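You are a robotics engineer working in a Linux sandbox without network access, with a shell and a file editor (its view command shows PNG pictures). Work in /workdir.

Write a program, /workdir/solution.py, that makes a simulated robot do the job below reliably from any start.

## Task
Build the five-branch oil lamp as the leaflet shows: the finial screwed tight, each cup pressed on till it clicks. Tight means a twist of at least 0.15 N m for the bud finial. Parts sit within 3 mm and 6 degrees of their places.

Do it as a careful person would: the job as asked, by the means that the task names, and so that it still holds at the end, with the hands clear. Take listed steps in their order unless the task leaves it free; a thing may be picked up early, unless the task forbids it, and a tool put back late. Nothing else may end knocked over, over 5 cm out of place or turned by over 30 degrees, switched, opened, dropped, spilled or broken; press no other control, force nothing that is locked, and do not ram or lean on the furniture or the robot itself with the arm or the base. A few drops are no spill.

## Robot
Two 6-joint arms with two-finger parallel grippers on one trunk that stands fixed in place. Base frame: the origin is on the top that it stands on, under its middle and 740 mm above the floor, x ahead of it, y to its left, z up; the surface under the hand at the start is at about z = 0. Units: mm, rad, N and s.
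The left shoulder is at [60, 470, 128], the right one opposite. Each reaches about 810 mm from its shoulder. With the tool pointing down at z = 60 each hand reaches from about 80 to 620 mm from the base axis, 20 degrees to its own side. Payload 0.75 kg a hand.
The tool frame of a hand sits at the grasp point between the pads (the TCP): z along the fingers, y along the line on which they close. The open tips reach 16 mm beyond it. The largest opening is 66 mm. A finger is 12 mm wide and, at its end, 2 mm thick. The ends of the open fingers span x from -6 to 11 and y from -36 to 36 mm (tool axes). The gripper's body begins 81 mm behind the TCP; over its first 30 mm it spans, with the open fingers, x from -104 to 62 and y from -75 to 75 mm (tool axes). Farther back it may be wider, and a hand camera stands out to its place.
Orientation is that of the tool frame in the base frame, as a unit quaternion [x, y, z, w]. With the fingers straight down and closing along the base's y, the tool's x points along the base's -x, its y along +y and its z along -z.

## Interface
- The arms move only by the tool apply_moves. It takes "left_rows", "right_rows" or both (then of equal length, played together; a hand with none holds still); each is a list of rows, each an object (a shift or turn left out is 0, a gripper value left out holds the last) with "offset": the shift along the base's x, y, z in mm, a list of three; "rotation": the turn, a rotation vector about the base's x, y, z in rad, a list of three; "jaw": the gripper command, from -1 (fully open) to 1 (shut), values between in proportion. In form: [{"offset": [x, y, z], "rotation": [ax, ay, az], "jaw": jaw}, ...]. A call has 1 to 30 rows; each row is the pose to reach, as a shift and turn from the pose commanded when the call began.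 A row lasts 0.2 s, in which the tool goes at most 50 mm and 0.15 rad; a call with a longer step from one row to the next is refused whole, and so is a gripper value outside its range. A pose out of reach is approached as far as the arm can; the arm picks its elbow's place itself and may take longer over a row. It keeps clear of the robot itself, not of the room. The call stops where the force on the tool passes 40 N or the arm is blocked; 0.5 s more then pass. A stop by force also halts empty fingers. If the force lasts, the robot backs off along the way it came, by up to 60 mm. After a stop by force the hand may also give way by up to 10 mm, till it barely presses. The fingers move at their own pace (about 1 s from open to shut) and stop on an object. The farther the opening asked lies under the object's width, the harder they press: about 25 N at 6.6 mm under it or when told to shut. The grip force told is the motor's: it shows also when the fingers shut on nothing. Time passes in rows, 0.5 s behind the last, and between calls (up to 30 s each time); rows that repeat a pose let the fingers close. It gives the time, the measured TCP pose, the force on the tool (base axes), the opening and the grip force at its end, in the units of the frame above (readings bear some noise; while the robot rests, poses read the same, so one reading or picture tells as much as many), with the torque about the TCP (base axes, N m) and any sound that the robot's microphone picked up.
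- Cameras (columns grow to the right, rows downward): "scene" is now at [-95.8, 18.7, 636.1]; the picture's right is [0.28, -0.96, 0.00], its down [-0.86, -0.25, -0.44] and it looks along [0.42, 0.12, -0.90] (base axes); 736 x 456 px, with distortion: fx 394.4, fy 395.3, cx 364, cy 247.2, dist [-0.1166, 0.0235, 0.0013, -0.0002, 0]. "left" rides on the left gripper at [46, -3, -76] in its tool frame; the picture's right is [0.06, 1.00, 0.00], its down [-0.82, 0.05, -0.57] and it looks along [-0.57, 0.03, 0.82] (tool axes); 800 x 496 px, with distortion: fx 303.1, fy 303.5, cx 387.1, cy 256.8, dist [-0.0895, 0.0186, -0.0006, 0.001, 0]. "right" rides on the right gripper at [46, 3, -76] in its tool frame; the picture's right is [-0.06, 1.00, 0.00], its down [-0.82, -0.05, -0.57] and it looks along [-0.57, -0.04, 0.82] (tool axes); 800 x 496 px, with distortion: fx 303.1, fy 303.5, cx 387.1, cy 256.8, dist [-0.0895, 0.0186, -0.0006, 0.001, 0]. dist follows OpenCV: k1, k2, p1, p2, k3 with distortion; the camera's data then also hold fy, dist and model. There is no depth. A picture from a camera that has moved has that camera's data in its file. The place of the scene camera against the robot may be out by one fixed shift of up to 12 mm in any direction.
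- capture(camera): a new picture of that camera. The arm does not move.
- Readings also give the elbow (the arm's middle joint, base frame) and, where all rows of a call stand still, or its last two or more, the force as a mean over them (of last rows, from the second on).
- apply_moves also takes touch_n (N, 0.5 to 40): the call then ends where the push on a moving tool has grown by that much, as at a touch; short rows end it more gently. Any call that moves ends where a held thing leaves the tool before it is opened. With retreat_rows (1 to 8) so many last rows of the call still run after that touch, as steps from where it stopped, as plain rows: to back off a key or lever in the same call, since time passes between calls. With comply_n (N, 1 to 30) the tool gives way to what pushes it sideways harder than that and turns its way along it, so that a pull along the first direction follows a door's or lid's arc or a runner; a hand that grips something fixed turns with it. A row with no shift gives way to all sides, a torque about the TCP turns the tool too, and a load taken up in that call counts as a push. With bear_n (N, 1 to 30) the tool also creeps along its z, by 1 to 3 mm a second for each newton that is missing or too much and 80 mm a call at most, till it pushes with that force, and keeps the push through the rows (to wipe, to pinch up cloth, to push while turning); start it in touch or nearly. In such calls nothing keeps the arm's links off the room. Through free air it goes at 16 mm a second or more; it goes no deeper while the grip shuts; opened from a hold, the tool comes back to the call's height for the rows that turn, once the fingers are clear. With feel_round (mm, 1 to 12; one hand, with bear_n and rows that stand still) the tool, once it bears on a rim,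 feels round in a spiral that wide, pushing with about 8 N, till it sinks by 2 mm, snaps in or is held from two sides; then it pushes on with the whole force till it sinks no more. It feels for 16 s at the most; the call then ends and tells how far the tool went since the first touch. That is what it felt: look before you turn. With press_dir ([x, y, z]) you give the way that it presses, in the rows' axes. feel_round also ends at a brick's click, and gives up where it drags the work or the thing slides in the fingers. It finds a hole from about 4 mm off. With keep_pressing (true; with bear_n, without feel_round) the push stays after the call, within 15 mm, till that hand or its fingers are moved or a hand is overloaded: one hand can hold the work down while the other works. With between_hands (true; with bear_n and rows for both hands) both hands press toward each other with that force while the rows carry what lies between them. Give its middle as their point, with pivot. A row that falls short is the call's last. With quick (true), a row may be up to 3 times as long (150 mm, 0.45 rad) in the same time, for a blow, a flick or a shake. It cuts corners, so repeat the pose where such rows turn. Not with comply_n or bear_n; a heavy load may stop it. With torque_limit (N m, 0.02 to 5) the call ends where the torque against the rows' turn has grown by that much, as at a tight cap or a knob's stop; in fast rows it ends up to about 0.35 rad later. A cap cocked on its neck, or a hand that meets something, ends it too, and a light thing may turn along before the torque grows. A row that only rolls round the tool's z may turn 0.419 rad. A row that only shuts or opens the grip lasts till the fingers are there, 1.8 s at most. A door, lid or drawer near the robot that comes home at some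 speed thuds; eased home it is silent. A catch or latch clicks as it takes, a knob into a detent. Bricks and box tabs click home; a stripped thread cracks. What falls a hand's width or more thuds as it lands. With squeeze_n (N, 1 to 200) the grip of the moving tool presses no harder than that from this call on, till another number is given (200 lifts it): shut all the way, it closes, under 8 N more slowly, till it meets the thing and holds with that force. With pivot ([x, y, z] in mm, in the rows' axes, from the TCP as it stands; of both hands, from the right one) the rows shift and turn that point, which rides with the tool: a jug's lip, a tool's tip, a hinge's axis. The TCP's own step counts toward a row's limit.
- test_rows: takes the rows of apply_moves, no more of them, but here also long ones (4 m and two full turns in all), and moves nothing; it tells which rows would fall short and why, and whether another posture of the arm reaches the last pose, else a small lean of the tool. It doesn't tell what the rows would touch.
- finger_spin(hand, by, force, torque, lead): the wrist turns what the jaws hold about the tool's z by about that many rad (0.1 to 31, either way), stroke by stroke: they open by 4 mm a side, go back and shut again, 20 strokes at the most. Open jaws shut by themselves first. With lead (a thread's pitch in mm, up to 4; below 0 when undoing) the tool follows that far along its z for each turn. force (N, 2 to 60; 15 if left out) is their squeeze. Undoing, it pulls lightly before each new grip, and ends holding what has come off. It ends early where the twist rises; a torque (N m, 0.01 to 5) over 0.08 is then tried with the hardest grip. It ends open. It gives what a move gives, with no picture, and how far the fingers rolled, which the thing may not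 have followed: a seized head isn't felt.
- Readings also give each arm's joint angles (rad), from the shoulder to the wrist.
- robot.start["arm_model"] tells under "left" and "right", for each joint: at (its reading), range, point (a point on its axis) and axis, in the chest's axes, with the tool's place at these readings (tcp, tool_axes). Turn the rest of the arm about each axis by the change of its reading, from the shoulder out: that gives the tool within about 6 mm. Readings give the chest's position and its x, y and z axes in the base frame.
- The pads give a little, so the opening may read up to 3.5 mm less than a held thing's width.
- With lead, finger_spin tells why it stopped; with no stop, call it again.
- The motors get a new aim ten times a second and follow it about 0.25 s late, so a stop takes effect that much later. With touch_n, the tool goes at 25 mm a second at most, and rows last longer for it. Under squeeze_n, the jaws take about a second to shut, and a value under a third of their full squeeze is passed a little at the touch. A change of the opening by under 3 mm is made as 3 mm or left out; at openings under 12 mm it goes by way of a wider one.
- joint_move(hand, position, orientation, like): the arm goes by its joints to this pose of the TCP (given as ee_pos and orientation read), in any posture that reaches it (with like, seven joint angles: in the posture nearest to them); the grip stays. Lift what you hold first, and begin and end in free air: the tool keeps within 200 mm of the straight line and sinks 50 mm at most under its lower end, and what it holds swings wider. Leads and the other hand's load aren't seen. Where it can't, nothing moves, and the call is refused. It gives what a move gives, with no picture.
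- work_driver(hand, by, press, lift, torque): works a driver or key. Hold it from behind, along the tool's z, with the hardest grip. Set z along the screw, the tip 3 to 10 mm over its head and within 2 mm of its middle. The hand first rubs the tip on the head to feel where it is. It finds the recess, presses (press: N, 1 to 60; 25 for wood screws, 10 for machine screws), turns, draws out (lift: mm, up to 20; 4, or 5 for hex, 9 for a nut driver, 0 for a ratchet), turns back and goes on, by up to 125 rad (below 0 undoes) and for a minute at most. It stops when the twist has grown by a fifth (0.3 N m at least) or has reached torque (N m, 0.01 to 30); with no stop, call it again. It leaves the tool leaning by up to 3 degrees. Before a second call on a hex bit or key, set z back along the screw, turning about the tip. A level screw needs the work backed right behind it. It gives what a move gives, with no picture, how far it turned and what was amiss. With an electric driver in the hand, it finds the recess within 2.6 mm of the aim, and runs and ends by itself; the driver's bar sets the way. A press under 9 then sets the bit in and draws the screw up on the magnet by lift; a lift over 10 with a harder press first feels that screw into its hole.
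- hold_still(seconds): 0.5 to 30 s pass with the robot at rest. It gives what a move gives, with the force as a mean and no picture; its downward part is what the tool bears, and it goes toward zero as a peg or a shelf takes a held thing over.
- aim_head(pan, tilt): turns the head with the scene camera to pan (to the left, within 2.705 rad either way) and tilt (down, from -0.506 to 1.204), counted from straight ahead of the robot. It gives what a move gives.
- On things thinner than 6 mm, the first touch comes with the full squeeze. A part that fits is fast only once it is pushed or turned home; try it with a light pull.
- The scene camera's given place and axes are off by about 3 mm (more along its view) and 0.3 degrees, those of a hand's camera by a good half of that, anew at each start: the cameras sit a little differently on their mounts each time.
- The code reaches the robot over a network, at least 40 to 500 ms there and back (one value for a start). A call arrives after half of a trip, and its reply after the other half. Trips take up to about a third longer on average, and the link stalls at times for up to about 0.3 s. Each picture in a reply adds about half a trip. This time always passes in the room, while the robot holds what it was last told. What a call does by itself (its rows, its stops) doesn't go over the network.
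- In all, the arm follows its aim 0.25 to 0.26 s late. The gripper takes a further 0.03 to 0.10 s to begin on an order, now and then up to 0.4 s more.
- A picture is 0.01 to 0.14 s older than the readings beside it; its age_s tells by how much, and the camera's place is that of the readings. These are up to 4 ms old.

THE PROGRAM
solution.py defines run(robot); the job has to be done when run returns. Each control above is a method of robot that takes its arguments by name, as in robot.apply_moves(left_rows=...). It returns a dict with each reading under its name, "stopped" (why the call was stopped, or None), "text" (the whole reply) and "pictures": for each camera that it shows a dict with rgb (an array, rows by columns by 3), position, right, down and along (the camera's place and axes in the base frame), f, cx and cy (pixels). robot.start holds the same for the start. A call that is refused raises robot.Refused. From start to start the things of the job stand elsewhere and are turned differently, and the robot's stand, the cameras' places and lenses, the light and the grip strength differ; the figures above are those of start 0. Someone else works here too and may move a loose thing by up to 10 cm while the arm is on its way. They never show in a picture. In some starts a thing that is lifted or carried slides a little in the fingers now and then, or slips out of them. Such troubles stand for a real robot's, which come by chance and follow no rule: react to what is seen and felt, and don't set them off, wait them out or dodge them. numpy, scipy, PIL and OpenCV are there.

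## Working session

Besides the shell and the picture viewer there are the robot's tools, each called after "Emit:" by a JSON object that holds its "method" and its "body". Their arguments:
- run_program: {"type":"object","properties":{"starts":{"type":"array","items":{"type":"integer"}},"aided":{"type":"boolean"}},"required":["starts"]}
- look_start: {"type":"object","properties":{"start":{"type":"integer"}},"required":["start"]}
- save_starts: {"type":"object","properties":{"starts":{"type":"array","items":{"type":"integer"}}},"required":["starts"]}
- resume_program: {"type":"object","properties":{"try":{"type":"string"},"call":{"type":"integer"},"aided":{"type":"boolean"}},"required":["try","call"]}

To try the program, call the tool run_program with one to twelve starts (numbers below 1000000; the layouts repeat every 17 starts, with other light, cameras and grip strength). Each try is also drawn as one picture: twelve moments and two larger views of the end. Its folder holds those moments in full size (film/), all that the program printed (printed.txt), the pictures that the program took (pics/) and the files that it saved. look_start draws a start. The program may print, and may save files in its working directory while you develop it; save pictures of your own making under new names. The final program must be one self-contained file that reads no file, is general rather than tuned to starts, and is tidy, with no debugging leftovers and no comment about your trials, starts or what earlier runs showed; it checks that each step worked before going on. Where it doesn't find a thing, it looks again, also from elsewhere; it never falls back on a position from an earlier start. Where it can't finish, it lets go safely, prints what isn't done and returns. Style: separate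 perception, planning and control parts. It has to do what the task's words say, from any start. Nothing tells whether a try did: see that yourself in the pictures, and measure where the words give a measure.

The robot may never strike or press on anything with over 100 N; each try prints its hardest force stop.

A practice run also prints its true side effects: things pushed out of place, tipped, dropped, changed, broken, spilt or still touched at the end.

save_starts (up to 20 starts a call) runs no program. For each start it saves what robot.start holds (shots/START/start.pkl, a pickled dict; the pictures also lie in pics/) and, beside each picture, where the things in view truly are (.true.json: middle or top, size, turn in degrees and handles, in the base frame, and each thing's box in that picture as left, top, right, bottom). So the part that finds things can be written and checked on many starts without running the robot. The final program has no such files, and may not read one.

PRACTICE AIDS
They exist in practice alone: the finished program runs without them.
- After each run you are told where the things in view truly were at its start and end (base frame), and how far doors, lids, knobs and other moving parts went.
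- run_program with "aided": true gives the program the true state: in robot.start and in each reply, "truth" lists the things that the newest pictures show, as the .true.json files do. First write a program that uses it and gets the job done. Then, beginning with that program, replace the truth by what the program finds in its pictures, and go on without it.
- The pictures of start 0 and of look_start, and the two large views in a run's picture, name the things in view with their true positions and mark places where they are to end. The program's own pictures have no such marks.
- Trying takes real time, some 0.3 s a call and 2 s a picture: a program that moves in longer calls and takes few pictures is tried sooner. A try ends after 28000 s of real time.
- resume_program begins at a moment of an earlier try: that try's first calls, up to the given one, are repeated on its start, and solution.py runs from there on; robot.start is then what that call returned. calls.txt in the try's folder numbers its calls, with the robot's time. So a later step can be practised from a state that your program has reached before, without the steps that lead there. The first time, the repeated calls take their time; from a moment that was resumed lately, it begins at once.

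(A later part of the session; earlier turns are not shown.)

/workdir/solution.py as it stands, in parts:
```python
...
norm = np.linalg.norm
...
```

Emit:
{"method": "run_program", "body": {"starts": [114,115,116,117,118,119,120,121,123,125,128,132], "aided": false}}

```text
start 114: the program ran to its end; ended at 2172 s after 1178 calls; force stops 0; side effects: none; picture: runs/050_start114/film.png
truly, at the start (base frame, mm): lamp foot middle [327.0, 90.0, 100.0], turned -91.0 degrees; bulb stem middle [164.0, -114.0, 22.0], turned 95.0 degrees; five-hole hub middle [475.0, 103.0, 16.0], turned -121.0 degrees; banded stem middle [246.0, -26.0, 26.0], turned -159.0 degrees; top bowl middle [294.0, -139.0, 11.0], turned -160.0 degrees; scroll branch middle [458.0, 204.0, 14.0], turned -14.0 degrees; scroll branch middle [327.0, 437.0, 28.0], turned 0.0 degrees; scroll branch middle [219.0, 324.0, 14.0], turned 108.0 degrees; scroll branch middle [614.0, 296.0, 14.0], turned 129.0 degrees; scroll branch middle [345.0, 226.0, 27.0], turned 160.0 degrees; bud finial middle [146.0, -51.0, 26.0], turned -35.0 degrees; wick cup middle [440.0, -273.0, 13.0], turned 123.0 degrees; wick cup middle [220.0, -250.0, 13.0], turned -175.0 degrees; wick cup middle [488.0, -354.0, 13.0], turned -147.0 degrees; wick cup middle [310.0, -291.0, 13.0], turned -95.0 degrees; wick cup middle [246.0, -357.0, 13.0], turned -167.0 degrees
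truly, at the end (base frame, mm): lamp foot middle [266.0, 110.0, 100.0], turned -94.0 degrees; bulb stem middle [266.0, 110.0, 62.0], turned -31.0 degrees; five-hole hub middle [267.0, 110.0, 99.0], turned -136.0 degrees; banded stem middle [265.0, 110.0, 141.0], turned -139.0 degrees; top bowl middle [266.0, 110.0, 178.0], turned -145.0 degrees; scroll branch middle [324.0, 118.0, 107.0], turned 8.0 degrees; scroll branch middle [277.0, 167.0, 107.0], turned 80.0 degrees; scroll branch middle [225.0, 69.0, 107.0], turned -136.0 degrees; scroll branch middle [292.0, 58.0, 107.0], turned -64.0 degrees; scroll branch middle [215.0, 137.0, 107.0], turned 152.0 degrees; bud finial middle [266.0, 110.0, 215.0], turned 66.0 degrees; wick cup middle [187.0, 152.0, 136.0], turned 42.0 degrees; wick cup middle [306.0, 30.0, 136.0], turned 58.0 degrees; wick cup middle [283.0, 198.0, 136.0], turned -97.0 degrees; wick cup middle [202.0, 48.0, 136.0], turned 159.0 degrees; wick cup middle [355.0, 123.0, 136.0], turned 140.0 degrees
The lamp is built.

start 115: the program ran to its end; ended at 1905 s after 1146 calls; force stops 0; side effects: none; picture: runs/050_start115/film.png
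truly, at the start (base frame, mm): lamp foot middle [302.0, 100.0, 100.0], turned -91.0 degrees; bulb stem middle [303.0, 239.0, 22.0], turned 9.0 degrees; five-hole hub middle [421.0, 262.0, 16.0], turned -96.0 degrees; banded stem middle [178.0, -83.0, 26.0], turned -5.0 degrees; top bowl middle [134.0, 101.0, 11.0], turned -111.0 degrees; scroll branch middle [41.0, 179.0, 14.0], turned -59.0 degrees; scroll branch middle [161.0, 192.0, 14.0], turned -152.0 degrees; scroll branch middle [419.0, 392.0, 14.0], turned -101.0 degrees; scroll branch middle [437.0, 88.0, 14.0], turned 26.0 degrees; scroll branch middle [256.0, 294.0, 8.0], turned -4.0 degrees; bud finial middle [309.0, -187.0, 26.0], turned -166.0 degrees; wick cup middle [439.0, -128.0, 13.0], turned 25.0 degrees; wick cup middle [292.0, -265.0, 13.0], turned -176.0 degrees; wick cup middle [365.0, -20.0, 13.0], turned 122.0 degrees; wick cup middle [177.0, 7.0, 13.0], turned -28.0 degrees; wick cup middle [261.0, -4.0, 13.0], turned -91.0 degrees
truly, at the end (base frame, mm): lamp foot middle [302.0, 100.0, 100.0], turned -92.0 degrees; bulb stem middle [302.0, 99.0, 62.0], turned 85.0 degrees; five-hole hub middle [302.0, 99.0, 99.0], turned 11.0 degrees; banded stem middle [302.0, 99.0, 141.0], turned -3.0 degrees; top bowl middle [302.0, 100.0, 178.0], turned 50.0 degrees; scroll branch middle [249.0, 123.0, 107.0], turned 155.0 degrees; scroll branch middle [263.0, 56.0, 107.0], turned -133.0 degrees; scroll branch middle [309.0, 157.0, 107.0], turned 83.0 degrees; scroll branch middle [359.0, 110.0, 107.0], turned 11.0 degrees; scroll branch middle [331.0, 48.0, 107.0], turned -61.0 degrees; bud finial middle [302.0, 100.0, 215.0], turned 23.0 degrees; wick cup middle [390.0, 116.0, 136.0],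 turned -11.0 degrees; wick cup middle [314.0, 188.0, 136.0], turned 177.0 degrees; wick cup middle [241.0, 33.0, 136.0], turned 98.0 degrees; wick cup middle [221.0, 136.0, 136.0], turned -129.0 degrees; wick cup middle [346.0, 21.0, 136.0], turned -127.0 degrees
Setback: the bulb stem is not where it was
Setback: the scroll branch slipped out of the fingers
The lamp is built.

start 116: the program ran to its end; ended at 2308 s after 1165 calls; force stops 1, the hardest at 40 N; side effects: none; picture: runs/050_start116/film.png
truly, at the start (base frame, mm): lamp foot middle [451.0, -90.0, 100.0], turned -172.0 degrees; bulb stem middle [235.0, 133.0, 22.0], turned 148.0 degrees; five-hole hub middle [481.0, 43.0, 16.0], turned -124.0 degrees; banded stem middle [313.0, -21.0, 26.0], turned -1.0 degrees; top bowl middle [472.0, -300.0, 11.0], turned 156.0 degrees; scroll branch middle [475.0, 232.0, 14.0], turned 176.0 degrees; scroll branch middle [159.0, 244.0, 14.0], turned 108.0 degrees; scroll branch middle [236.0, -90.0, 14.0], turned 120.0 degrees; scroll branch middle [510.0, 295.0, 14.0], turned 3.0 degrees; scroll branch middle [219.0, 301.0, 14.0], turned -74.0 degrees; bud finial middle [233.0, -290.0, 26.0], turned -107.0 degrees; wick cup middle [324.0, -407.0, 13.0], turned -54.0 degrees; wick cup middle [160.0, -178.0, 13.0], turned -112.0 degrees; wick cup middle [342.0, -240.0, 13.0], turned 141.0 degrees; wick cup middle [479.0, -386.0, 13.0], turned 150.0 degrees; wick cup middle [168.0, -315.0, 13.0], turned 23.0 degrees
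truly, at the end (base frame, mm): lamp foot middle [291.0, -130.0, 100.0], turned -164.0 degrees; bulb stem middle [291.0, -130.0, 62.0], turned 102.0 degrees; five-hole hub middle [291.0, -130.0, 99.0], turned -148.0 degrees; banded stem middle [290.0, -130.0, 141.0], turned 7.0 degrees; top bowl middle [291.0, -130.0, 178.0], turned 157.0 degrees; scroll branch middle [313.0, -77.0, 107.0], turned 68.0 degrees; scroll branch middle [241.0, -161.0, 107.0], turned -148.0 degrees; scroll branch middle [247.0, -93.0, 107.0], turned 140.0 degrees; scroll branch middle [305.0, -187.0, 107.0], turned -76.0 degrees; scroll branch middle [349.0, -135.0, 107.0], turned -4.0 degrees; bud finial middle [291.0, -130.0, 215.0], turned 8.0 degrees; wick cup middle [380.0, -138.0, 136.0], turned -121.0 degrees; wick cup middle [223.0, -72.0, 136.0], turned 0.0 degrees; wick cup middle [312.0, -217.0, 136.0], turned 3.0 degrees; wick cup middle [325.0, -47.0, 136.0], turned -22.0 degrees; wick cup middle [215.0, -177.0, 136.0], turned -66.0 degrees
Setback: the five-hole hub is not where it was
Setback: stopped in row 7 (right hand): the force on the tool passed its limit at 40 N (the readings are from after the stop); the commanded pose is now the measured one
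The lamp is built.

start 117: the program ran to its end; ended at 1735 s after 1097 calls; force stops 0; side effects: none; picture: runs/050_start117/film.png
truly, at the start (base frame, mm): lamp foot middle [290.0, -5.0, 100.0], turned -173.0 degrees; bulb stem middle [302.0, -341.0, 22.0], turned -53.0 degrees; five-hole hub middle [505.0, 25.0, 16.0], turned -86.0 degrees; banded stem middle [250.0, -161.0, 26.0], turned -98.0 degrees; top bowl middle [413.0, -225.0, 11.0], turned -149.0 degrees; scroll branch middle [238.0, 167.0, 14.0], turned -29.0 degrees; scroll branch middle [502.0, 149.0, 14.0], turned -67.0 degrees; scroll branch middle [523.0, 251.0, 14.0], turned 37.0 degrees; scroll branch middle [287.0, 279.0, 8.0], turned -65.0 degrees; scroll branch middle [202.0, 352.0, 14.0], turned -144.0 degrees; bud finial middle [313.0, -258.0, 26.0], turned 19.0 degrees; wick cup middle [214.0, -451.0, 13.0], turned 45.0 degrees; wick cup middle [392.0, -368.0, 13.0], turned -103.0 degrees; wick cup middle [129.0, -77.0, 13.0], turned -132.0 degrees; wick cup middle [481.0, -379.0, 13.0], turned -33.0 degrees; wick cup middle [498.0, -129.0, 13.0], turned -3.0 degrees
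truly, at the end (base frame, mm): lamp foot middle [250.0, -24.0, 100.0], turned -176.0 degrees; bulb stem middle [251.0, -24.0, 62.0], turned -128.0 degrees; five-hole hub middle [250.0, -24.0, 99.0], turned -98.0 degrees; banded stem middle [251.0, -24.0, 141.0], turned 142.0 degrees; top bowl middle [251.0, -23.0, 178.0], turned -69.0 degrees; scroll branch middle [291.0, 18.0, 107.0], turned 46.0 degrees; scroll branch middle [224.0, 28.0, 107.0], turned 118.0 degrees; scroll branch middle [303.0, -49.0, 107.0], turned -26.0 degrees; scroll branch middle [242.0, -81.0, 107.0], turned -98.0 degrees; scroll branch middle [193.0, -34.0, 107.0], turned -170.0 degrees; bud finial middle [250.0, -24.0, 215.0], turned 142.0 degrees; wick cup middle [313.0, 41.0, 136.0], turned 44.0 degrees; wick cup middle [331.0, -63.0, 136.0], turned 79.0 degrees; wick cup middle [238.0, -112.0, 136.0], turned -127.0 degrees; wick cup middle [210.0, 56.0, 136.0], turned 109.0 degrees; wick cup middle [162.0, -39.0, 136.0], turned 39.0 degrees
Setback: the banded stem slipped out of the fingers
The lamp is built.

start 118: the program ran to its end; ended at 2198 s after 1298 calls; force stops 0; side effects: none; picture: runs/050_start118/film.png
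truly, at the start (base frame, mm): lamp foot middle [307.0, -11.0, 100.0], turned -175.0 degrees; bulb stem middle [224.0, 163.0, 22.0], turned -81.0 degrees; five-hole hub middle [409.0, 120.0, 16.0], turned -96.0 degrees; banded stem middle [240.0, -167.0, 26.0], turned -34.0 degrees; top bowl middle [439.0, -184.0, 11.0], turned -150.0 degrees; scroll branch middle [281.0, 495.0, 14.0], turned -69.0 degrees; scroll branch middle [229.0, 341.0, 8.0], turned 2.0 degrees; scroll branch middle [203.0, 288.0, 14.0], turned -9.0 degrees; scroll branch middle [129.0, 56.0, 14.0], turned 19.0 degrees; scroll branch middle [445.0, 198.0, 8.0], turned -175.0 degrees; bud finial middle [472.0, 45.0, 26.0], turned 172.0 degrees; wick cup middle [298.0, -280.0, 13.0], turned -143.0 degrees; wick cup middle [431.0, -68.0, 13.0], turned -16.0 degrees; wick cup middle [355.0, -389.0, 13.0], turned 168.0 degrees; wick cup middle [482.0, -368.0, 13.0], turned 68.0 degrees; wick cup middle [174.0, -363.0, 13.0], turned 96.0 degrees
truly, at the end (base frame, mm): lamp foot middle [244.0, 68.0, 100.0], turned 137.0 degrees; bulb stem middle [244.0, 67.0, 62.0], turned 149.0 degrees; five-hole hub middle [245.0, 67.0, 99.0], turned -176.0 degrees; banded stem middle [244.0, 67.0, 141.0], turned -63.0 degrees; top bowl middle [244.0, 67.0, 178.0], turned 162.0 degrees; scroll branch middle [294.0, 36.0, 107.0], turned -32.0 degrees; scroll branch middle [231.0, 11.0, 107.0], turned -104.0 degrees; scroll branch middle [186.0, 63.0, 107.0], turned -176.0 degrees; scroll branch middle [289.0, 105.0, 107.0], turned 40.0 degrees; scroll branch middle [222.0, 121.0, 107.0], turned 112.0 degrees; bud finial middle [244.0, 68.0, 215.0], turned -155.0 degrees; wick cup middle [320.0, 20.0,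 136.0], turned 93.0 degrees; wick cup middle [223.0, -20.0, 136.0], turned -35.0 degrees; wick cup middle [210.0, 150.0, 136.0], turned 68.0 degrees; wick cup middle [313.0, 125.0, 136.0], turned 146.0 degrees; wick cup middle [155.0, 61.0, 136.0], turned -3.0 degrees
Setback: the scroll branch has slid too far in the fingers
Setback: the wick cup is not where it was
Setback: the wick cup slipped out of the fingers
The lamp is built.

start 119: the program ran to its end; ended at 1637 s after 1050 calls; force stops 0; side effects: none; picture: runs/050_start119/film.png
truly, at the start (base frame, mm): lamp foot middle [287.0, -30.0, 100.0], turned -93.0 degrees; bulb stem middle [203.0, 330.0, 22.0], turned -90.0 degrees; five-hole hub middle [394.0, 115.0, 16.0], turned -73.0 degrees; banded stem middle [106.0, -297.0, 26.0], turned -85.0 degrees; top bowl middle [342.0, -176.0, 11.0], turned -34.0 degrees; scroll branch middle [257.0, 140.0, 14.0], turned -173.0 degrees; scroll branch middle [404.0, 241.0, 14.0], turned -80.0 degrees; scroll branch middle [162.0, -110.0, 14.0], turned -97.0 degrees; scroll branch middle [249.0, 521.0, 14.0], turned -104.0 degrees; scroll branch middle [158.0, 133.0, 14.0], turned 159.0 degrees; bud finial middle [307.0, 70.0, 26.0], turned -68.0 degrees; wick cup middle [410.0, -33.0, 13.0], turned 110.0 degrees; wick cup middle [477.0, -286.0, 13.0], turned 50.0 degrees; wick cup middle [483.0, -374.0, 13.0], turned -47.0 degrees; wick cup middle [259.0, -301.0, 13.0], turned 100.0 degrees; wick cup middle [222.0, -173.0, 13.0], turned 32.0 degrees
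truly, at the end (base frame, mm): lamp foot middle [204.0, -2.0, 100.0], turned -94.0 degrees; bulb stem middle [204.0, -2.0, 62.0], turned -19.0 degrees; five-hole hub middle [204.0, -1.0, 99.0], turned -105.0 degrees; banded stem middle [204.0, -2.0, 141.0], turned 50.0 degrees; top bowl middle [204.0, -1.0, 178.0], turned 37.0 degrees; scroll branch middle [249.0, 35.0, 107.0], turned 39.0 degrees; scroll branch middle [146.0, -4.0, 107.0], turned -177.0 degrees; scroll branch middle [253.0, -33.0, 107.0], turned -33.0 degrees; scroll branch middle [189.0, -58.0, 107.0], turned -105.0 degrees; scroll branch middle [183.0, 53.0, 107.0], turned 111.0 degrees; bud finial middle [204.0, -2.0, 215.0], turned 35.0 degrees; wick cup middle [274.0, 55.0, 136.0], turned 104.0 degrees; wick cup middle [279.0, -50.0, 136.0], turned 106.0 degrees; wick cup middle [172.0, 82.0, 136.0], turned 6.0 degrees; wick cup middle [115.0, -6.0, 136.0], turned -90.0 degrees; wick cup middle [181.0, -88.0, 136.0], turned 47.0 degrees
The lamp is built.

start 120: the program ran to its end; ended at 1826 s after 1193 calls; force stops 0; side effects: none; picture: runs/050_start120/film.png
truly, at the start (base frame, mm): lamp foot middle [381.0, 67.0, 100.0], turned 107.0 degrees; bulb stem middle [238.0, 132.0, 22.0], turned 162.0 degrees; five-hole hub middle [467.0, 223.0, 16.0], turned -94.0 degrees; banded stem middle [536.0, 2.0, 26.0], turned -10.0 degrees; top bowl middle [97.0, 13.0, 11.0], turned 170.0 degrees; scroll branch middle [501.0, 561.0, 14.0], turned 21.0 degrees; scroll branch middle [198.0, 348.0, 14.0], turned -1.0 degrees; scroll branch middle [339.0, 640.0, 14.0], turned 27.0 degrees; scroll branch middle [364.0, 282.0, 14.0], turned -169.0 degrees; scroll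 branch middle [134.0, 145.0, 14.0], turned -88.0 degrees; bud finial middle [416.0, -149.0, 26.0], turned 75.0 degrees; wick cup middle [190.0, -231.0, 13.0], turned 37.0 degrees; wick cup middle [307.0, -280.0, 13.0], turned 29.0 degrees; wick cup middle [533.0, -200.0, 13.0], turned 89.0 degrees; wick cup middle [213.0, -58.0, 13.0], turned -29.0 degrees; wick cup middle [201.0, 47.0, 13.0], turned 86.0 degrees
truly, at the end (base frame, mm): lamp foot middle [322.0, 184.0, 100.0], turned 107.0 degrees; five-hole hub middle [322.0, 184.0, 99.0], turned -86.0 degrees; banded stem middle [322.0, 184.0, 141.0], turned -19.0 degrees; top bowl middle [323.0, 184.0, 178.0], turned -103.0 degrees; scroll branch middle [268.0, 162.0, 107.0], turned -158.0 degrees; scroll branch middle [353.0, 233.0, 107.0], turned 58.0 degrees; scroll branch middle [285.0, 228.0, 107.0], turned 130.0 degrees; scroll branch middle [326.0, 126.0, 107.0], turned -86.0 degrees; scroll branch middle [378.0, 169.0, 107.0], turned -14.0 degrees; bud finial middle [322.0, 184.0, 215.0], turned -143.0 degrees; wick cup middle [328.0, 95.0, 136.0], turned -94.0 degrees; wick cup middle [409.0, 162.0, 136.0], turned 32.0 degrees; wick cup middle [265.0, 252.0, 136.0], turned 116.0 degrees; wick cup middle [370.0, 259.0, 136.0], turned 1.0 degrees; wick cup middle [239.0, 150.0, 136.0], turned 123.0 degrees; branch board middle [360.0, 455.0, 10.0], turned -90.0 degrees
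Setback: the wick cup is not where it was
The lamp is built.

start 121: the program ran to its end; ended at 1816 s after 1082 calls; force stops 0; side effects: none; picture: runs/050_start121/film.png
truly, at the start (base frame, mm): lamp foot middle [370.0, -168.0, 100.0], turned 97.0 degrees; bulb stem middle [138.0, 8.0, 22.0], turned -50.0 degrees; five-hole hub middle [421.0, -17.0, 16.0], turned -85.0 degrees; banded stem middle [211.0, -273.0, 26.0], turned -158.0 degrees; top bowl middle [431.0, -329.0, 11.0], turned -152.0 degrees; scroll branch middle [111.0, 115.0, 14.0], turned -129.0 degrees; scroll branch middle [152.0, 360.0, 14.0], turned -146.0 degrees; scroll branch middle [373.0, 119.0, 14.0], turned 51.0 degrees; scroll branch middle [329.0, -7.0, 14.0], turned -92.0 degrees; scroll branch middle [271.0, 427.0, 27.0], turned -25.0 degrees; bud finial middle [247.0, -14.0, 26.0], turned 106.0 degrees; wick cup middle [271.0, 68.0, 13.0], turned -104.0 degrees; wick cup middle [109.0, -152.0, 13.0], turned -131.0 degrees; wick cup middle [264.0, -387.0, 13.0], turned -127.0 degrees; wick cup middle [229.0, -151.0, 13.0], turned 22.0 degrees; wick cup middle [283.0, -303.0, 13.0], turned 73.0 degrees
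truly, at the end (base frame, mm): lamp foot middle [310.0, -206.0, 100.0], turned 99.0 degrees; bulb stem middle [310.0, -207.0, 62.0], turned -157.0 degrees; five-hole hub middle [310.0, -206.0, 99.0], turned -116.0 degrees; banded stem middle [310.0, -207.0, 141.0], turned -55.0 degrees; top bowl middle [310.0, -207.0, 178.0], turned -168.0 degrees; scroll branch middle [285.0, -259.0, 107.0], turned -116.0 degrees; scroll branch middle [352.0, -247.0, 107.0], turned -44.0 degrees; scroll branch middle [300.0, -149.0, 107.0], turned 100.0 degrees; scroll branch middle [362.0, -179.0, 107.0], turned 28.0 degrees; scroll branch middle [253.0, -199.0, 107.0], turned 172.0 degrees; bud finial middle [310.0, -206.0, 215.0], turned 166.0 degrees; wick cup middle [389.0, -164.0, 136.0], turned -46.0 degrees; wick cup middle [222.0, -195.0, 136.0], turned -151.0 degrees; wick cup middle [375.0, -268.0, 136.0], turned 128.0 degrees; wick cup middle [294.0, -119.0, 136.0], turned 16.0 degrees; wick cup middle [272.0, -288.0, 136.0], turned 177.0 degrees
Setback: the wick cup slipped out of the fingers
Setback: the wick cup is not where it was
The lamp is built.

start 123: the program ran to its end; ended at 1752 s after 1123 calls; force stops 0; side effects: none; picture: runs/050_start123/film.png
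truly, at the start (base frame, mm): lamp foot middle [361.0, -62.0, 100.0], turned -95.0 degrees; bulb stem middle [112.0, -123.0, 22.0], turned 110.0 degrees; five-hole hub middle [486.0, 103.0, 16.0], turned -79.0 degrees; banded stem middle [310.0, -231.0, 26.0], turned -178.0 degrees; top bowl middle [489.0, -229.0, 11.0], turned 4.0 degrees; scroll branch middle [186.0, 412.0, 14.0], turned -101.0 degrees; scroll branch middle [176.0, 226.0, 14.0], turned 157.0 degrees; scroll branch middle [402.0, 240.0, 8.0], turned 117.0 degrees; scroll branch middle [465.0, 251.0, 14.0], turned -132.0 degrees; scroll branch middle [224.0, 22.0, 14.0], turned -88.0 degrees; bud finial middle [374.0, -212.0, 26.0], turned 43.0 degrees; wick cup middle [386.0, -374.0, 13.0], turned -101.0 degrees; wick cup middle [415.0, -459.0, 13.0], turned 131.0 degrees; wick cup middle [163.0, -262.0, 13.0], turned -41.0 degrees; wick cup middle [504.0, -20.0, 13.0], turned -161.0 degrees; wick cup middle [225.0, -122.0, 13.0], turned 35.0 degrees
truly, at the end (base frame, mm): lamp foot middle [200.0, -142.0, 100.0], turned -94.0 degrees; bulb stem middle [201.0, -142.0, 62.0], turned 154.0 degrees; five-hole hub middle [200.0, -142.0, 99.0], turned -155.0 degrees; banded stem middle [200.0, -141.0, 141.0], turned -119.0 degrees; top bowl middle [200.0, -141.0, 178.0], turned 44.0 degrees; scroll branch middle [257.0, -153.0, 107.0], turned -11.0 degrees; scroll branch middle [160.0, -99.0, 107.0], turned 133.0 degrees; scroll branch middle [147.0, -166.0, 107.0], turned -155.0 degrees; scroll branch middle [207.0, -200.0, 107.0], turned -83.0 degrees; scroll branch middle [228.0, -91.0, 107.0], turned 61.0 degrees; bud finial middle [200.0, -142.0, 215.0], turned -167.0 degrees; wick cup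 middle [139.0, -76.0, 136.0], turned 62.0 degrees; wick cup middle [211.0, -231.0, 136.0], turned -177.0 degrees; wick cup middle [244.0, -64.0, 136.0], turned 65.0 degrees; wick cup middle [288.0, -159.0, 136.0], turned -113.0 degrees; wick cup middle [118.0, -178.0, 136.0], turned 40.0 degrees
Setback: the arm was held up on its way
Setback: the wick cup slipped out of the fingers
Setback: the wick cup slipped out of the fingers
The lamp is built.

start 125: the program ran to its end; ended at 1728 s after 1010 calls; force stops 0; side effects: none; picture: runs/050_start125/film.png
truly, at the start (base frame, mm): lamp foot middle [200.0, -12.0, 100.0], turned 55.0 degrees; bulb stem middle [503.0, 254.0, 22.0], turned 129.0 degrees; five-hole hub middle [491.0, 103.0, 16.0], turned -92.0 degrees; banded stem middle [317.0, -132.0, 26.0], turned -136.0 degrees; top bowl middle [353.0, -202.0, 11.0], turned 13.0 degrees; scroll branch middle [374.0, 146.0, 14.0], turned -28.0 degrees; scroll branch middle [164.0, 133.0, 14.0], turned 141.0 degrees; scroll branch middle [280.0, 355.0, 8.0], turned -176.0 degrees; scroll branch middle [343.0, 8.0, 14.0], turned -124.0 degrees; scroll branch middle [209.0, 234.0, 14.0], turned -129.0 degrees; bud finial middle [186.0, -161.0, 26.0], turned 12.0 degrees; wick cup middle [395.0, -87.0, 13.0], turned 165.0 degrees; wick cup middle [390.0, -320.0, 13.0], turned -147.0 degrees; wick cup middle [448.0, -14.0, 13.0], turned 81.0 degrees; wick cup middle [229.0, -322.0, 13.0], turned 139.0 degrees; wick cup middle [471.0, -365.0, 13.0], turned -177.0 degrees
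truly, at the end (base frame, mm): lamp foot middle [200.0, -12.0, 100.0], turned 55.0 degrees; bulb stem middle [200.0, -13.0, 62.0], turned 162.0 degrees; five-hole hub middle [200.0, -12.0, 99.0], turned -107.0 degrees; banded stem middle [200.0, -12.0, 141.0], turned -84.0 degrees; top bowl middle [200.0, -12.0, 178.0], turned 89.0 degrees; scroll branch middle [182.0, -68.0, 107.0], turned -107.0 degrees; scroll branch middle [181.0, 42.0, 107.0], turned 109.0 degrees; scroll branch middle [141.0, -13.0, 107.0], turned -179.0 degrees; scroll branch middle [247.0, -46.0, 107.0], turned -35.0 degrees; scroll branch middle [246.0, 22.0, 107.0], turned 37.0 degrees; bud finial middle [200.0, -12.0, 215.0], turned 163.0 degrees; wick cup middle [173.0, -98.0, 136.0], turned -167.0 degrees; wick cup middle [171.0, 72.0, 136.0], turned -23.0 degrees; wick cup middle [273.0, -64.0, 136.0], turned 91.0 degrees; wick cup middle [110.0, -14.0, 136.0], turned -40.0 degrees; wick cup middle [271.0, 41.0, 136.0], turned 70.0 degrees
The lamp is built.

start 128: the program ran to its end; ended at 2226 s after 1252 calls; force stops 0; side effects: none; picture: runs/050_start128/film.png
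truly, at the start (base frame, mm): lamp foot middle [192.0, -145.0, 100.0], turned 110.0 degrees; bulb stem middle [411.0, 71.0, 22.0], turned -51.0 degrees; five-hole hub middle [429.0, -77.0, 16.0], turned -120.0 degrees; banded stem middle [218.0, -358.0, 26.0], turned 8.0 degrees; top bowl middle [424.0, -304.0, 11.0], turned -123.0 degrees; scroll branch middle [249.0, 283.0, 8.0], turned -105.0 degrees; scroll branch middle [80.0, 109.0, 14.0], turned -36.0 degrees; scroll branch middle [492.0, 213.0, 14.0], turned -114.0 degrees; scroll branch middle [103.0, 2.0, 14.0], turned 79.0 degrees; scroll branch middle [311.0, -154.0, 14.0], turned 69.0 degrees; bud finial middle [432.0, -157.0, 26.0], turned 58.0 degrees; wick cup middle [512.0, -412.0, 13.0], turned 25.0 degrees; wick cup middle [86.0, -307.0, 13.0], turned 84.0 degrees; wick cup middle [406.0, -219.0, 13.0], turned -115.0 degrees; wick cup middle [331.0, -404.0, 13.0], turned 64.0 degrees; wick cup middle [268.0, -549.0, 13.0], turned -173.0 degrees
truly, at the end (base frame, mm): lamp foot middle [192.0, -144.0, 100.0], turned 110.0 degrees; bulb stem middle [192.0, -144.0, 62.0], turned -7.0 degrees; five-hole hub middle [193.0, -144.0, 99.0], turned -82.0 degrees; banded stem middle [192.0, -144.0, 141.0], turned -84.0 degrees; top bowl middle [192.0, -144.0, 178.0], turned -31.0 degrees; scroll branch middle [250.0, -154.0, 107.0], turned -10.0 degrees; scroll branch middle [201.0, -202.0, 107.0], turned -82.0 degrees; scroll branch middle [141.0, -170.0, 107.0], turned -154.0 degrees; scroll branch middle [152.0, -102.0, 107.0], turned 134.0 degrees; scroll branch middle [220.0, -93.0, 107.0], turned 62.0 degrees; bud finial middle [192.0, -144.0, 215.0], turned -161.0 degrees; wick cup middle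 [205.0, -233.0, 136.0], turned 111.0 degrees; wick cup middle [281.0, -160.0, 136.0], turned -150.0 degrees; wick cup middle [131.0, -80.0, 136.0], turned -161.0 degrees; wick cup middle [235.0, -65.0, 136.0], turned 63.0 degrees; wick cup middle [112.0, -183.0, 136.0], turned -178.0 degrees
Setback: the five-hole hub is not where it was
Setback: the five-hole hub slipped out of the fingers
Setback: the scroll branch slipped out of the fingers
Setback: the scroll branch slipped out of the fingers
Setback: the scroll branch slipped out of the fingers
Setback: the scroll branch slipped out of the fingers
Setback: the scroll branch is not where it was
Setback: the wick cup slipped out of the fingers
The lamp is built.

start 132: the program ran to its end; ended at 1716 s after 1131 calls; force stops 0; side effects: none; picture: runs/050_start132/film.png
truly, at the start (base frame, mm): lamp foot middle [302.0, 100.0, 100.0], turned -91.0 degrees; bulb stem middle [303.0, 239.0, 22.0], turned 9.0 degrees; five-hole hub middle [421.0, 262.0, 16.0], turned -96.0 degrees; banded stem middle [178.0, -83.0, 26.0], turned -5.0 degrees; top bowl middle [134.0, 101.0, 11.0], turned -111.0 degrees; scroll branch middle [41.0, 179.0, 14.0], turned -59.0 degrees; scroll branch middle [161.0, 192.0, 14.0], turned -152.0 degrees; scroll branch middle [419.0, 392.0, 14.0], turned -101.0 degrees; scroll branch middle [437.0, 88.0, 14.0], turned 26.0 degrees; scroll branch middle [256.0, 294.0, 8.0], turned -4.0 degrees; bud finial middle [309.0, -187.0, 26.0], turned -166.0 degrees; wick cup middle [439.0, -128.0, 13.0], turned 25.0 degrees; wick cup middle [292.0, -265.0, 13.0], turned -176.0 degrees; wick cup middle [365.0, -20.0, 13.0], turned 122.0 degrees; wick cup middle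 [177.0, 7.0, 13.0], turned -28.0 degrees; wick cup middle [261.0, -4.0, 13.0], turned -91.0 degrees
truly, at the end (base frame, mm): lamp foot middle [300.0, 100.0, 100.0], turned -98.0 degrees; bulb stem middle [300.0, 100.0, 62.0], turned -115.0 degrees; five-hole hub middle [300.0, 99.0, 99.0], turned 5.0 degrees; banded stem middle [300.0, 100.0, 141.0], turned -9.0 degrees; top bowl middle [301.0, 100.0, 178.0], turned -145.0 degrees; scroll branch middle [313.0, 156.0, 107.0], turned 77.0 degrees; scroll branch middle [256.0, 61.0, 107.0], turned -139.0 degrees; scroll branch middle [358.0, 104.0, 107.0], turned 5.0 degrees; scroll branch middle [250.0, 129.0, 107.0], turned 149.0 degrees; scroll branch middle [323.0, 46.0, 107.0], turned -67.0 degrees; bud finial middle [300.0, 100.0, 215.0], turned 21.0 degrees; wick cup middle [223.0, 145.0, 136.0], turned -36.0 degrees; wick cup middle [389.0, 107.0, 136.0], turned 99.0 degrees; wick cup middle [335.0, 17.0, 136.0], turned 98.0 degrees; wick cup middle [320.0, 186.0, 136.0], turned -40.0 degrees; wick cup middle [233.0, 41.0, 136.0], turned -108.0 degrees
The lamp is built.
```

```bash
cd /workdir; cp -r src tmp/src050; cp solution.py tmp/final050.py; cmp solution.py runs/050_start114/solution.py && echo same; python - <<'E'
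import glob,cv2,numpy as np
ims=[]
for d in sorted(glob.glob('runs/050_start*')):
    f=sorted(glob.glob(d+'/film/*.png'))[-1]; im=cv2.imread(f)[60:340,110:530].copy(); cv2.putText(im,d[-3:],(4,20),0,0.7,(0,255,255),2); ims.append(im)
cv2.imwrite('tmp/ends050.png',np.vstack([np.hstack(ims[k:k+4]) for k in (0,4,8)]))
D={114:((266,110),-136,[(187,152),(306,30),(283,198),(202,48),(355,123)]),115:((302,100),11,[(390,116),(314,188),(241,33),(221,136),(346,21)]),
116:((291,-130),-148,[(380,-138),(223,-72),(312,-217),(325,-47),(215,-177)]),117:((250,-24),-98,[(313,41),(331,-63),(238,-112),(210,56),(162,-39)]),
118:((244,68),-176,[(320,20),(223,-20),(210,150),(313,125),(155,61)]),119:((204,-2),-105,[(274,55),(279,-50),(172,82),(115,-6),(181,-88)]),
120:((322,184),-86,[(328,95),(409,162),(265,252),(370,259),(239,150)]),121:((310,-206),-116,[(389,-164),(222,-195),(375,-268),(294,-119),(272,-288)]),
123:((200,-142),-155,[(139,-76),(211,-231),(244,-64),(288,-159),(118,-178)]),125:((200,-12),-107,[(173,-98),(171,72),(273,-64),(110,-14),(271,41)]),
128:((192,-144),-82,[(205,-233),(281,-160),(131,-80),(235,-65),(112,-183)]),132:((300,100),5,[(223,145),(389,107),(335,17),(320,186),(233,41)])}
for s,(f,y,c) in D.items():
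    a=np.radians(y+72*np.arange(5)); P=np.array(f)+89.3*np.c_[np.cos(a),np.sin(a)]
    print(s,'worst cup off by %.1f mm'%np.linalg.norm(np.array(c)[:,None]-P,axis=2).min(1).max())
E
cat runs/050_start*/printed.txt | cut -c1-60 | sort | uniq -c; grep -l "slipped" runs/050_start*/printed.txt | wc -l; cat src/75_scout.py; for s in 116 123; do echo; echo $s; grep -n joint_move runs/050_start$s/calls.txt | awk '{printf "%s@%s ", $1,$2}' | sed 's/[0-9]*://g'; done
```

```text
same
114 worst cup off by 1.5 mm
115 worst cup off by 1.7 mm
116 worst cup off by 1.8 mm
117 worst cup off by 2.2 mm
118 worst cup off by 1.5 mm
119 worst cup off by 1.0 mm
120 worst cup off by 1.0 mm
121 worst cup off by 2.1 mm
123 worst cup off by 2.0 mm
125 worst cup off by 1.1 mm
128 worst cup off by 1.2 mm
132 worst cup off by 1.1 mm
      1 Setback: stopped in row 7 (right hand): the force on the too
      1 Setback: the arm was held up on its way
      1 Setback: the banded stem slipped out of the fingers
      1 Setback: the bulb stem is not where it was
      2 Setback: the five-hole hub is not where it was
      1 Setback: the five-hole hub slipped out of the fingers
      1 Setback: the scroll branch has slid too far in the fingers
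      1 Setback: the scroll branch is not where it was
      5 Setback: the scroll branch slipped out of the fingers
      3 Setback: the wick cup is not where it was
      5 Setback: the wick cup slipped out of the fingers
     12 The lamp is built.
6
# ======================================================================================
# Control, part 2: getting about and looking round
# ======================================================================================


class Scout:
    """Both arms, one at work while the other is parked, and the head."""

    # Bearing toward the other arm, distance, height, pitch, sway and roll of a hand that looks over the table.
    LOOKOUTS = ((0.95, 250, 290, -0.2, 0, 0), (0.6, 400, 260, 0, 0, -1.3), (0.15, 380, 130, 0.1, 0, -1.4),
                (0.7, 240, 140, 0.2, 0.45, 0), (0.7, 240, 140, 0.2, -0.45, 0), (0.95, 400, 260, 0, 0, 1.5),
                (1.25, 400, 250, -0.1, 0, 0.3))
    HEAD_TILT = 1.0

    def __init__(self, robot):
        self.robot = robot
        self.arms = [Arm(robot, name) for name in SHOULDERS]
        self.bench = Bench(self.arms)
        self.planner = Planner(self.bench, self.arms)
        self.head_pan, self.head_error = None, np.eye(4)
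        self.surveyed = False

    def travel(self, arm, goal, opening=None):
        room, widest = self.planner.room(arm), max(arm.opening, opening or 0)
        for stops in ([arm.joints, goal], [arm.joints, arm.parking, goal]):
            legs = [room.route(start, end, widest, arm.held) for start, end in zip(stops, stops[1:])]
            if all(leg is not None for leg in legs):
                break
        else:
            arm.in_free_air = room.clearance(arm.joints, widest, arm.held) > 10
            raise Setback("there is no free way for the arm")
        for joints in np.concatenate(legs):
            arm.swing(joints, opening)

    def park(self, arms):
        for arm in arms:
            if not arm.parked:
                self.travel(arm, arm.parking)
                arm.anchor()

    def make_way(self, arm):
        self.park(other for other in self.arms if other is not arm)

    def withdraw(self, arm, way=APPROACH):
        """Draws the empty hand back from what lies at its fingers."""
        near = [body for body in self.bench.loose + self.bench.lamp if body.distance(apply(arm.pose, PAD)) < 10]
        room = self.planner.room(arm, near)
        margin = min(room.clearance(arm.joints, arm.opening), 0) - 2
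        arm.glide(arm.pose @ shift(z=-room.free_way(arm.pose, -arm.pose[:3, 2], way, arm.opening, margin=margin)), 12)

    def overview(self, pan=0.0):
        if pan != self.head_pan:
            self.robot.aim_head(pan=pan, tilt=self.HEAD_TILT)
            self.head_pan = pan
        picture = self.robot.capture(camera="scene")["pictures"]["scene"]
        view = View(picture, self.head_error @ camera_pose(picture))
        for arm in self.arms:
            view.screens += arm_bodies(arm.linkage, arm.joints, arm.opening)[1:] + arm.load_bodies()
        return view

    def lookouts(self, count=None):
        """Each arm in turn, with pictures of its camera from all over its side of the table."""
        for arm in self.arms:
            inward = -np.sign(arm.linkage.shoulder[1])
            for lookout in self.LOOKOUTS[:count]:
                joints = arm.linkage.posture(*np.multiply(lookout, [inward, 1, 1, 1, inward, inward]))
                if not arm.held and self.planner.room(arm).clearance(joints, OPEN) > 20:
                    self.travel(arm, joints, OPEN)
                    yield arm, arm.look()
            self.park([arm])

    def survey(self):
        """Raises the arms out of the way, finds all things and measures the robot's own errors by them."""
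        for arm in self.arms if self.head_pan is None else ():
            arm.swing(arm.joints - [0, 0.13, 0, 0, 0, 0])
            arm.swing(arm.parking)
        self.park(self.arms)
        view = self.overview()
        given = view.pose
        self.bench.review(view)
        survey = Survey(self.bench, view)
        for arm, shot in self.lookouts():
            survey.add(arm, shot)
        survey.finish()
        self.head_error = view.pose @ inverse(given) @ self.head_error
        self.surveyed = True

    def take_stock(self):
        try:
            self.park(self.arms)
        finally:
            self.bench.review(self.overview())

    def search(self, shape):
        """Looks for a part all over the table, with the hands and with the head, and then on the lamp."""
        views = [self.overview(pan) for pan in (0, 0.6, -0.6)] + [view for _, view in self.lookouts()]
        self.bench.recount(views)
        self.bench.find_on_lamp(shape, views)
        if shape in self.bench.missing():
            raise Setback(f"a {shape.name} is nowhere to be seen")

    def examine(self, piece):
        """Measures a piece of the lamp from close by with empty hands; gives the pictures."""
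        views = []
        for arm, joints in self.planner.viewpoints(piece):
            self.make_way(arm)
            self.travel(arm, joints, OPEN)
            views.append(arm.look())
        views = views or [self.overview()]
        self.bench.locate_lamp(views, piece, unrest=1.0)
        return views

    def verify(self, part):
        """Takes a closer look at a mounted part that did not show as it should."""
        views = self.examine(part)
        if not self.bench.sits(part, views):
            self.bench.unmount(part)
            self.bench.find_on_lamp(part.shape, views)
            raise Setback(f"a {part.shape.name} does not sit in its place")

    def check_lamp(self):
        """Looks the lamp over from three sides to see that every cup, and so every branch, is still in its place."""
        views = [self.overview()] + [view for _, view in self.lookouts(2)]
        if not self.bench.locate_lamp(views, self.bench.foot, unrest=1.0):
            raise Setback("the lamp is not where it was")
        for part in self.bench.mounted(CUP):
            if not self.bench.sits(part, views):
                self.verify(part)
        self.park(self.arms)

116
20@68.1 36@118.3 58@195.9 95@266.2 137@348.6 142@364.6 158@403.6 171@431.5 191@473.0 207@511.2 251@620.5 291@691.3 329@756.9 519@1114.0 524@1123.9 528@1139.8 576@1228.5 596@1267.2 650@1357.0 698@1443.3 718@1480.7 824@1654.2 846@1696.8 898@1788.5 948@1879.5 996@1973.0 1043@2067.1 1102@2169.8 1151@2276.6 1159@2293.1 1165@2308.0 
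123
23@64.2 39@108.4 61@176.7 90@228.2 104@258.1 108@268.7 149@332.0 193@393.7 233@442.3 272@491.1 464@765.5 469@773.4 473@786.2 495@821.9 500@829.8 504@842.9 550@912.5 594@975.8 617@1014.0 668@1078.7 690@1113.6 743@1177.6 766@1209.9 830@1290.4 843@1315.0 903@1412.5 954@1491.8 1003@1563.0 1016@1582.1 1064@1661.5 1109@1727.1 1117@1739.8 1123@1751.7 
```

View /workdir/tmp/ends050.png

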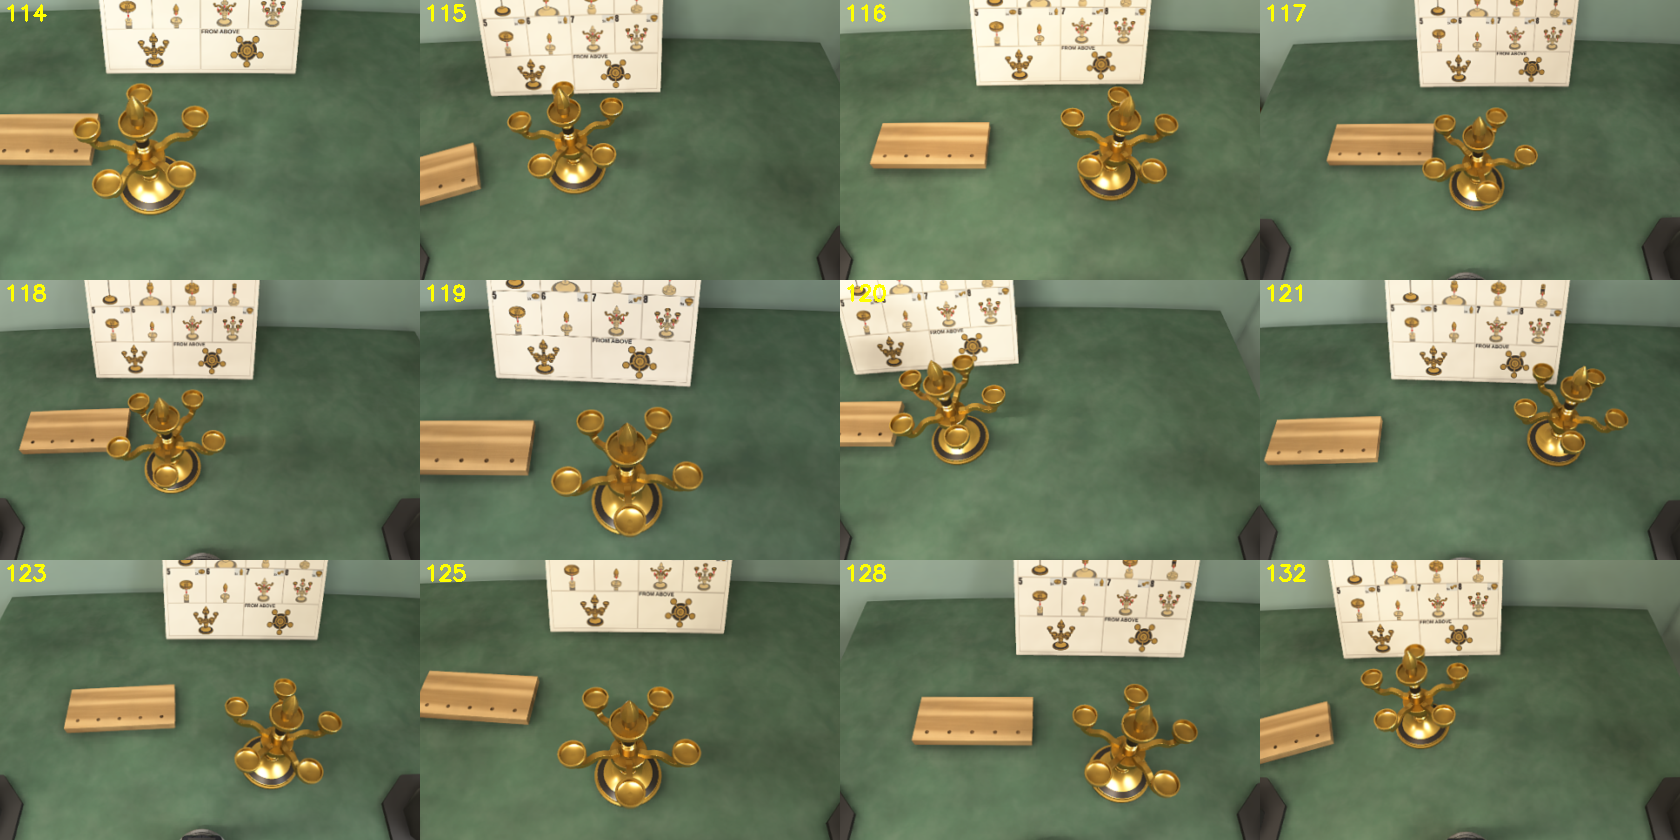

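View /workdir/runs/050_start123/film.png

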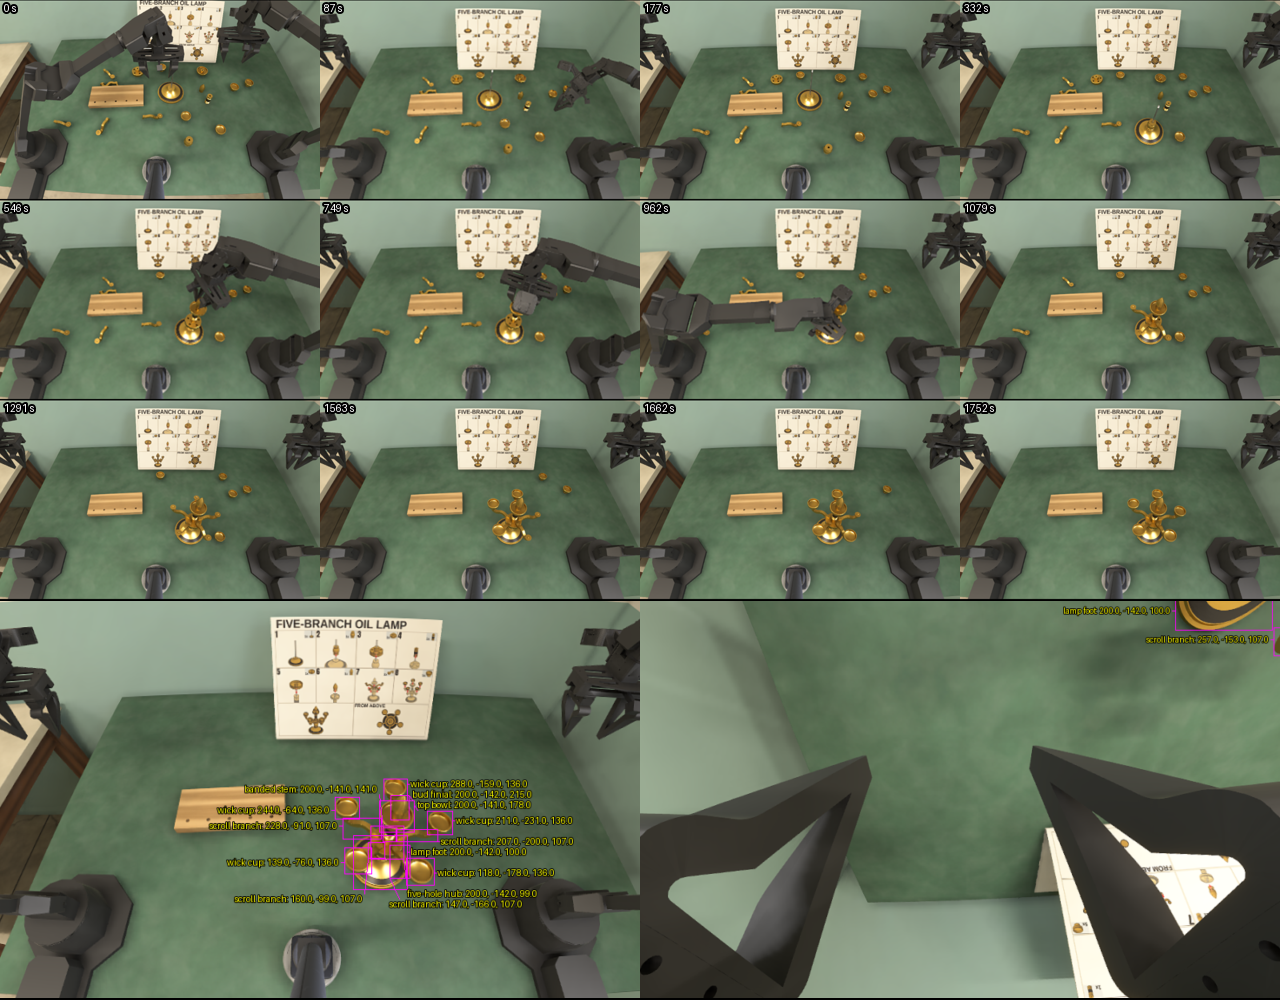

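View /workdir/runs/050_start116/film.png

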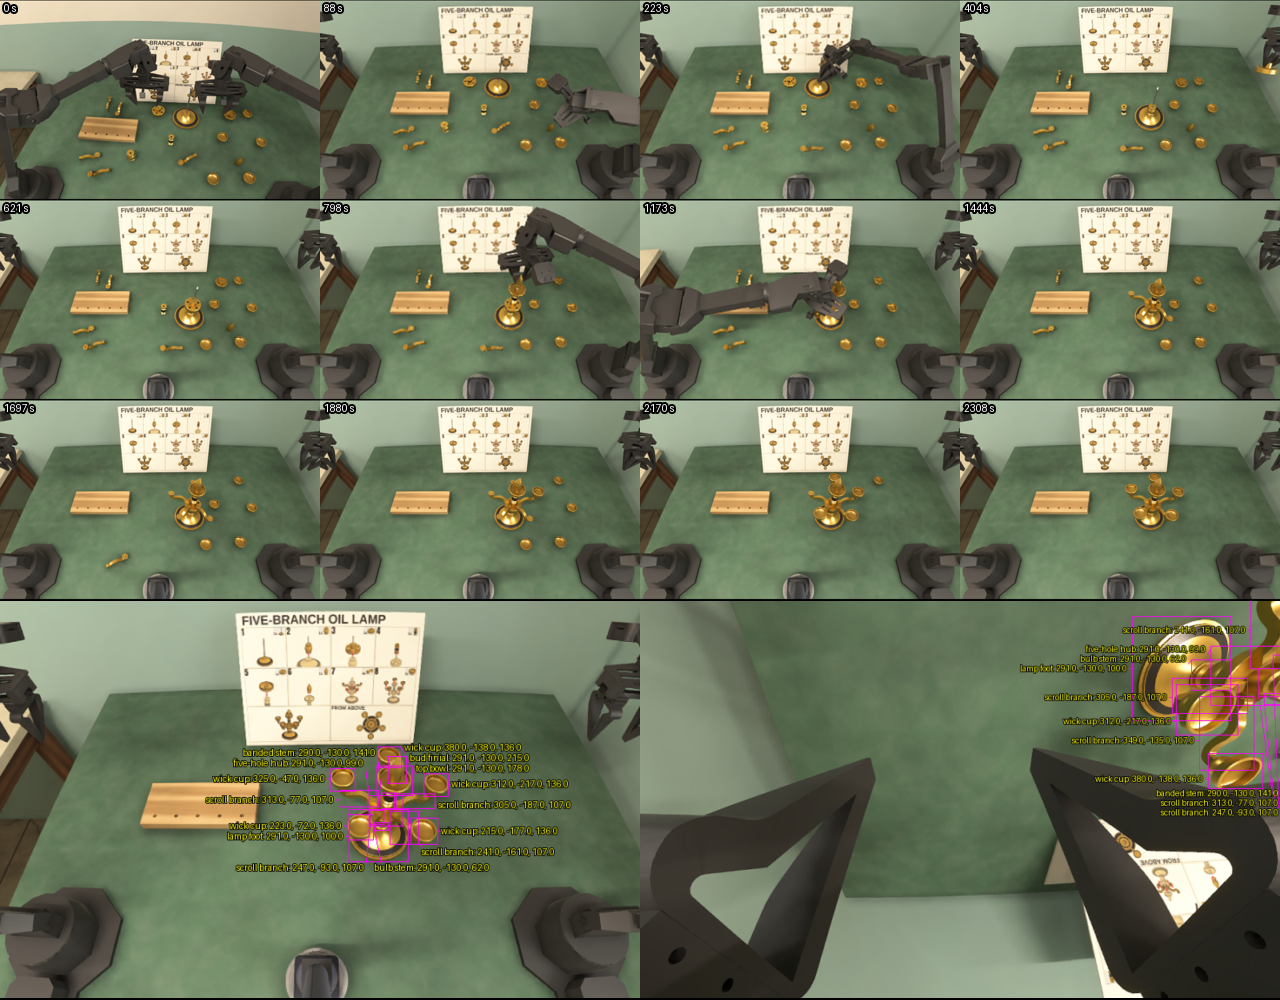

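```bash
cd /workdir; sed -n 142,160p runs/050_start116/calls.txt | awk '{printf "%s:%s%s ", $1,$2,substr($4,1,1)}'; echo; sed -n 88,112p runs/050_start123/calls.txt | awk '{printf "%s:%s%s ", $1,$2,substr($4,1,1)}'; cat > solution.py <<'E'
def run(robot):
    s=robot.start
    print({k:s[k] for k in s if k.startswith(('right_','left_ee','left_wrist_f','stopped'))})
    robot.capture(camera='scene')
    robot.capture(camera='right')
E
```

```text
142:364.6j 143:365.0c 144:373.9a 145:374.4c 146:376.8a 147:377.2c 148:380.0a 149:381.4a 150:383.0a 151:385.6a 152:386.0c 153:389.0a 154:390.2a 155:392.4a 156:399.5a 157:402.5a 158:403.6j 159:404.1c 160:410.6a 
88:221.8a 89:227.4a 90:228.2j 91:228.3c 92:243.7a 93:245.7a 94:245.8c 95:247.5a 96:247.5c 97:249.7a 98:251.1a 99:252.5a 100:253.7a 101:254.9a 102:256.1a 103:257.3a 104:258.1j 105:260.1a 106:262.1a 107:267.9a 108:268.7j 109:268.8c 110:282.9a 111:284.9a 112:285.0c 
```

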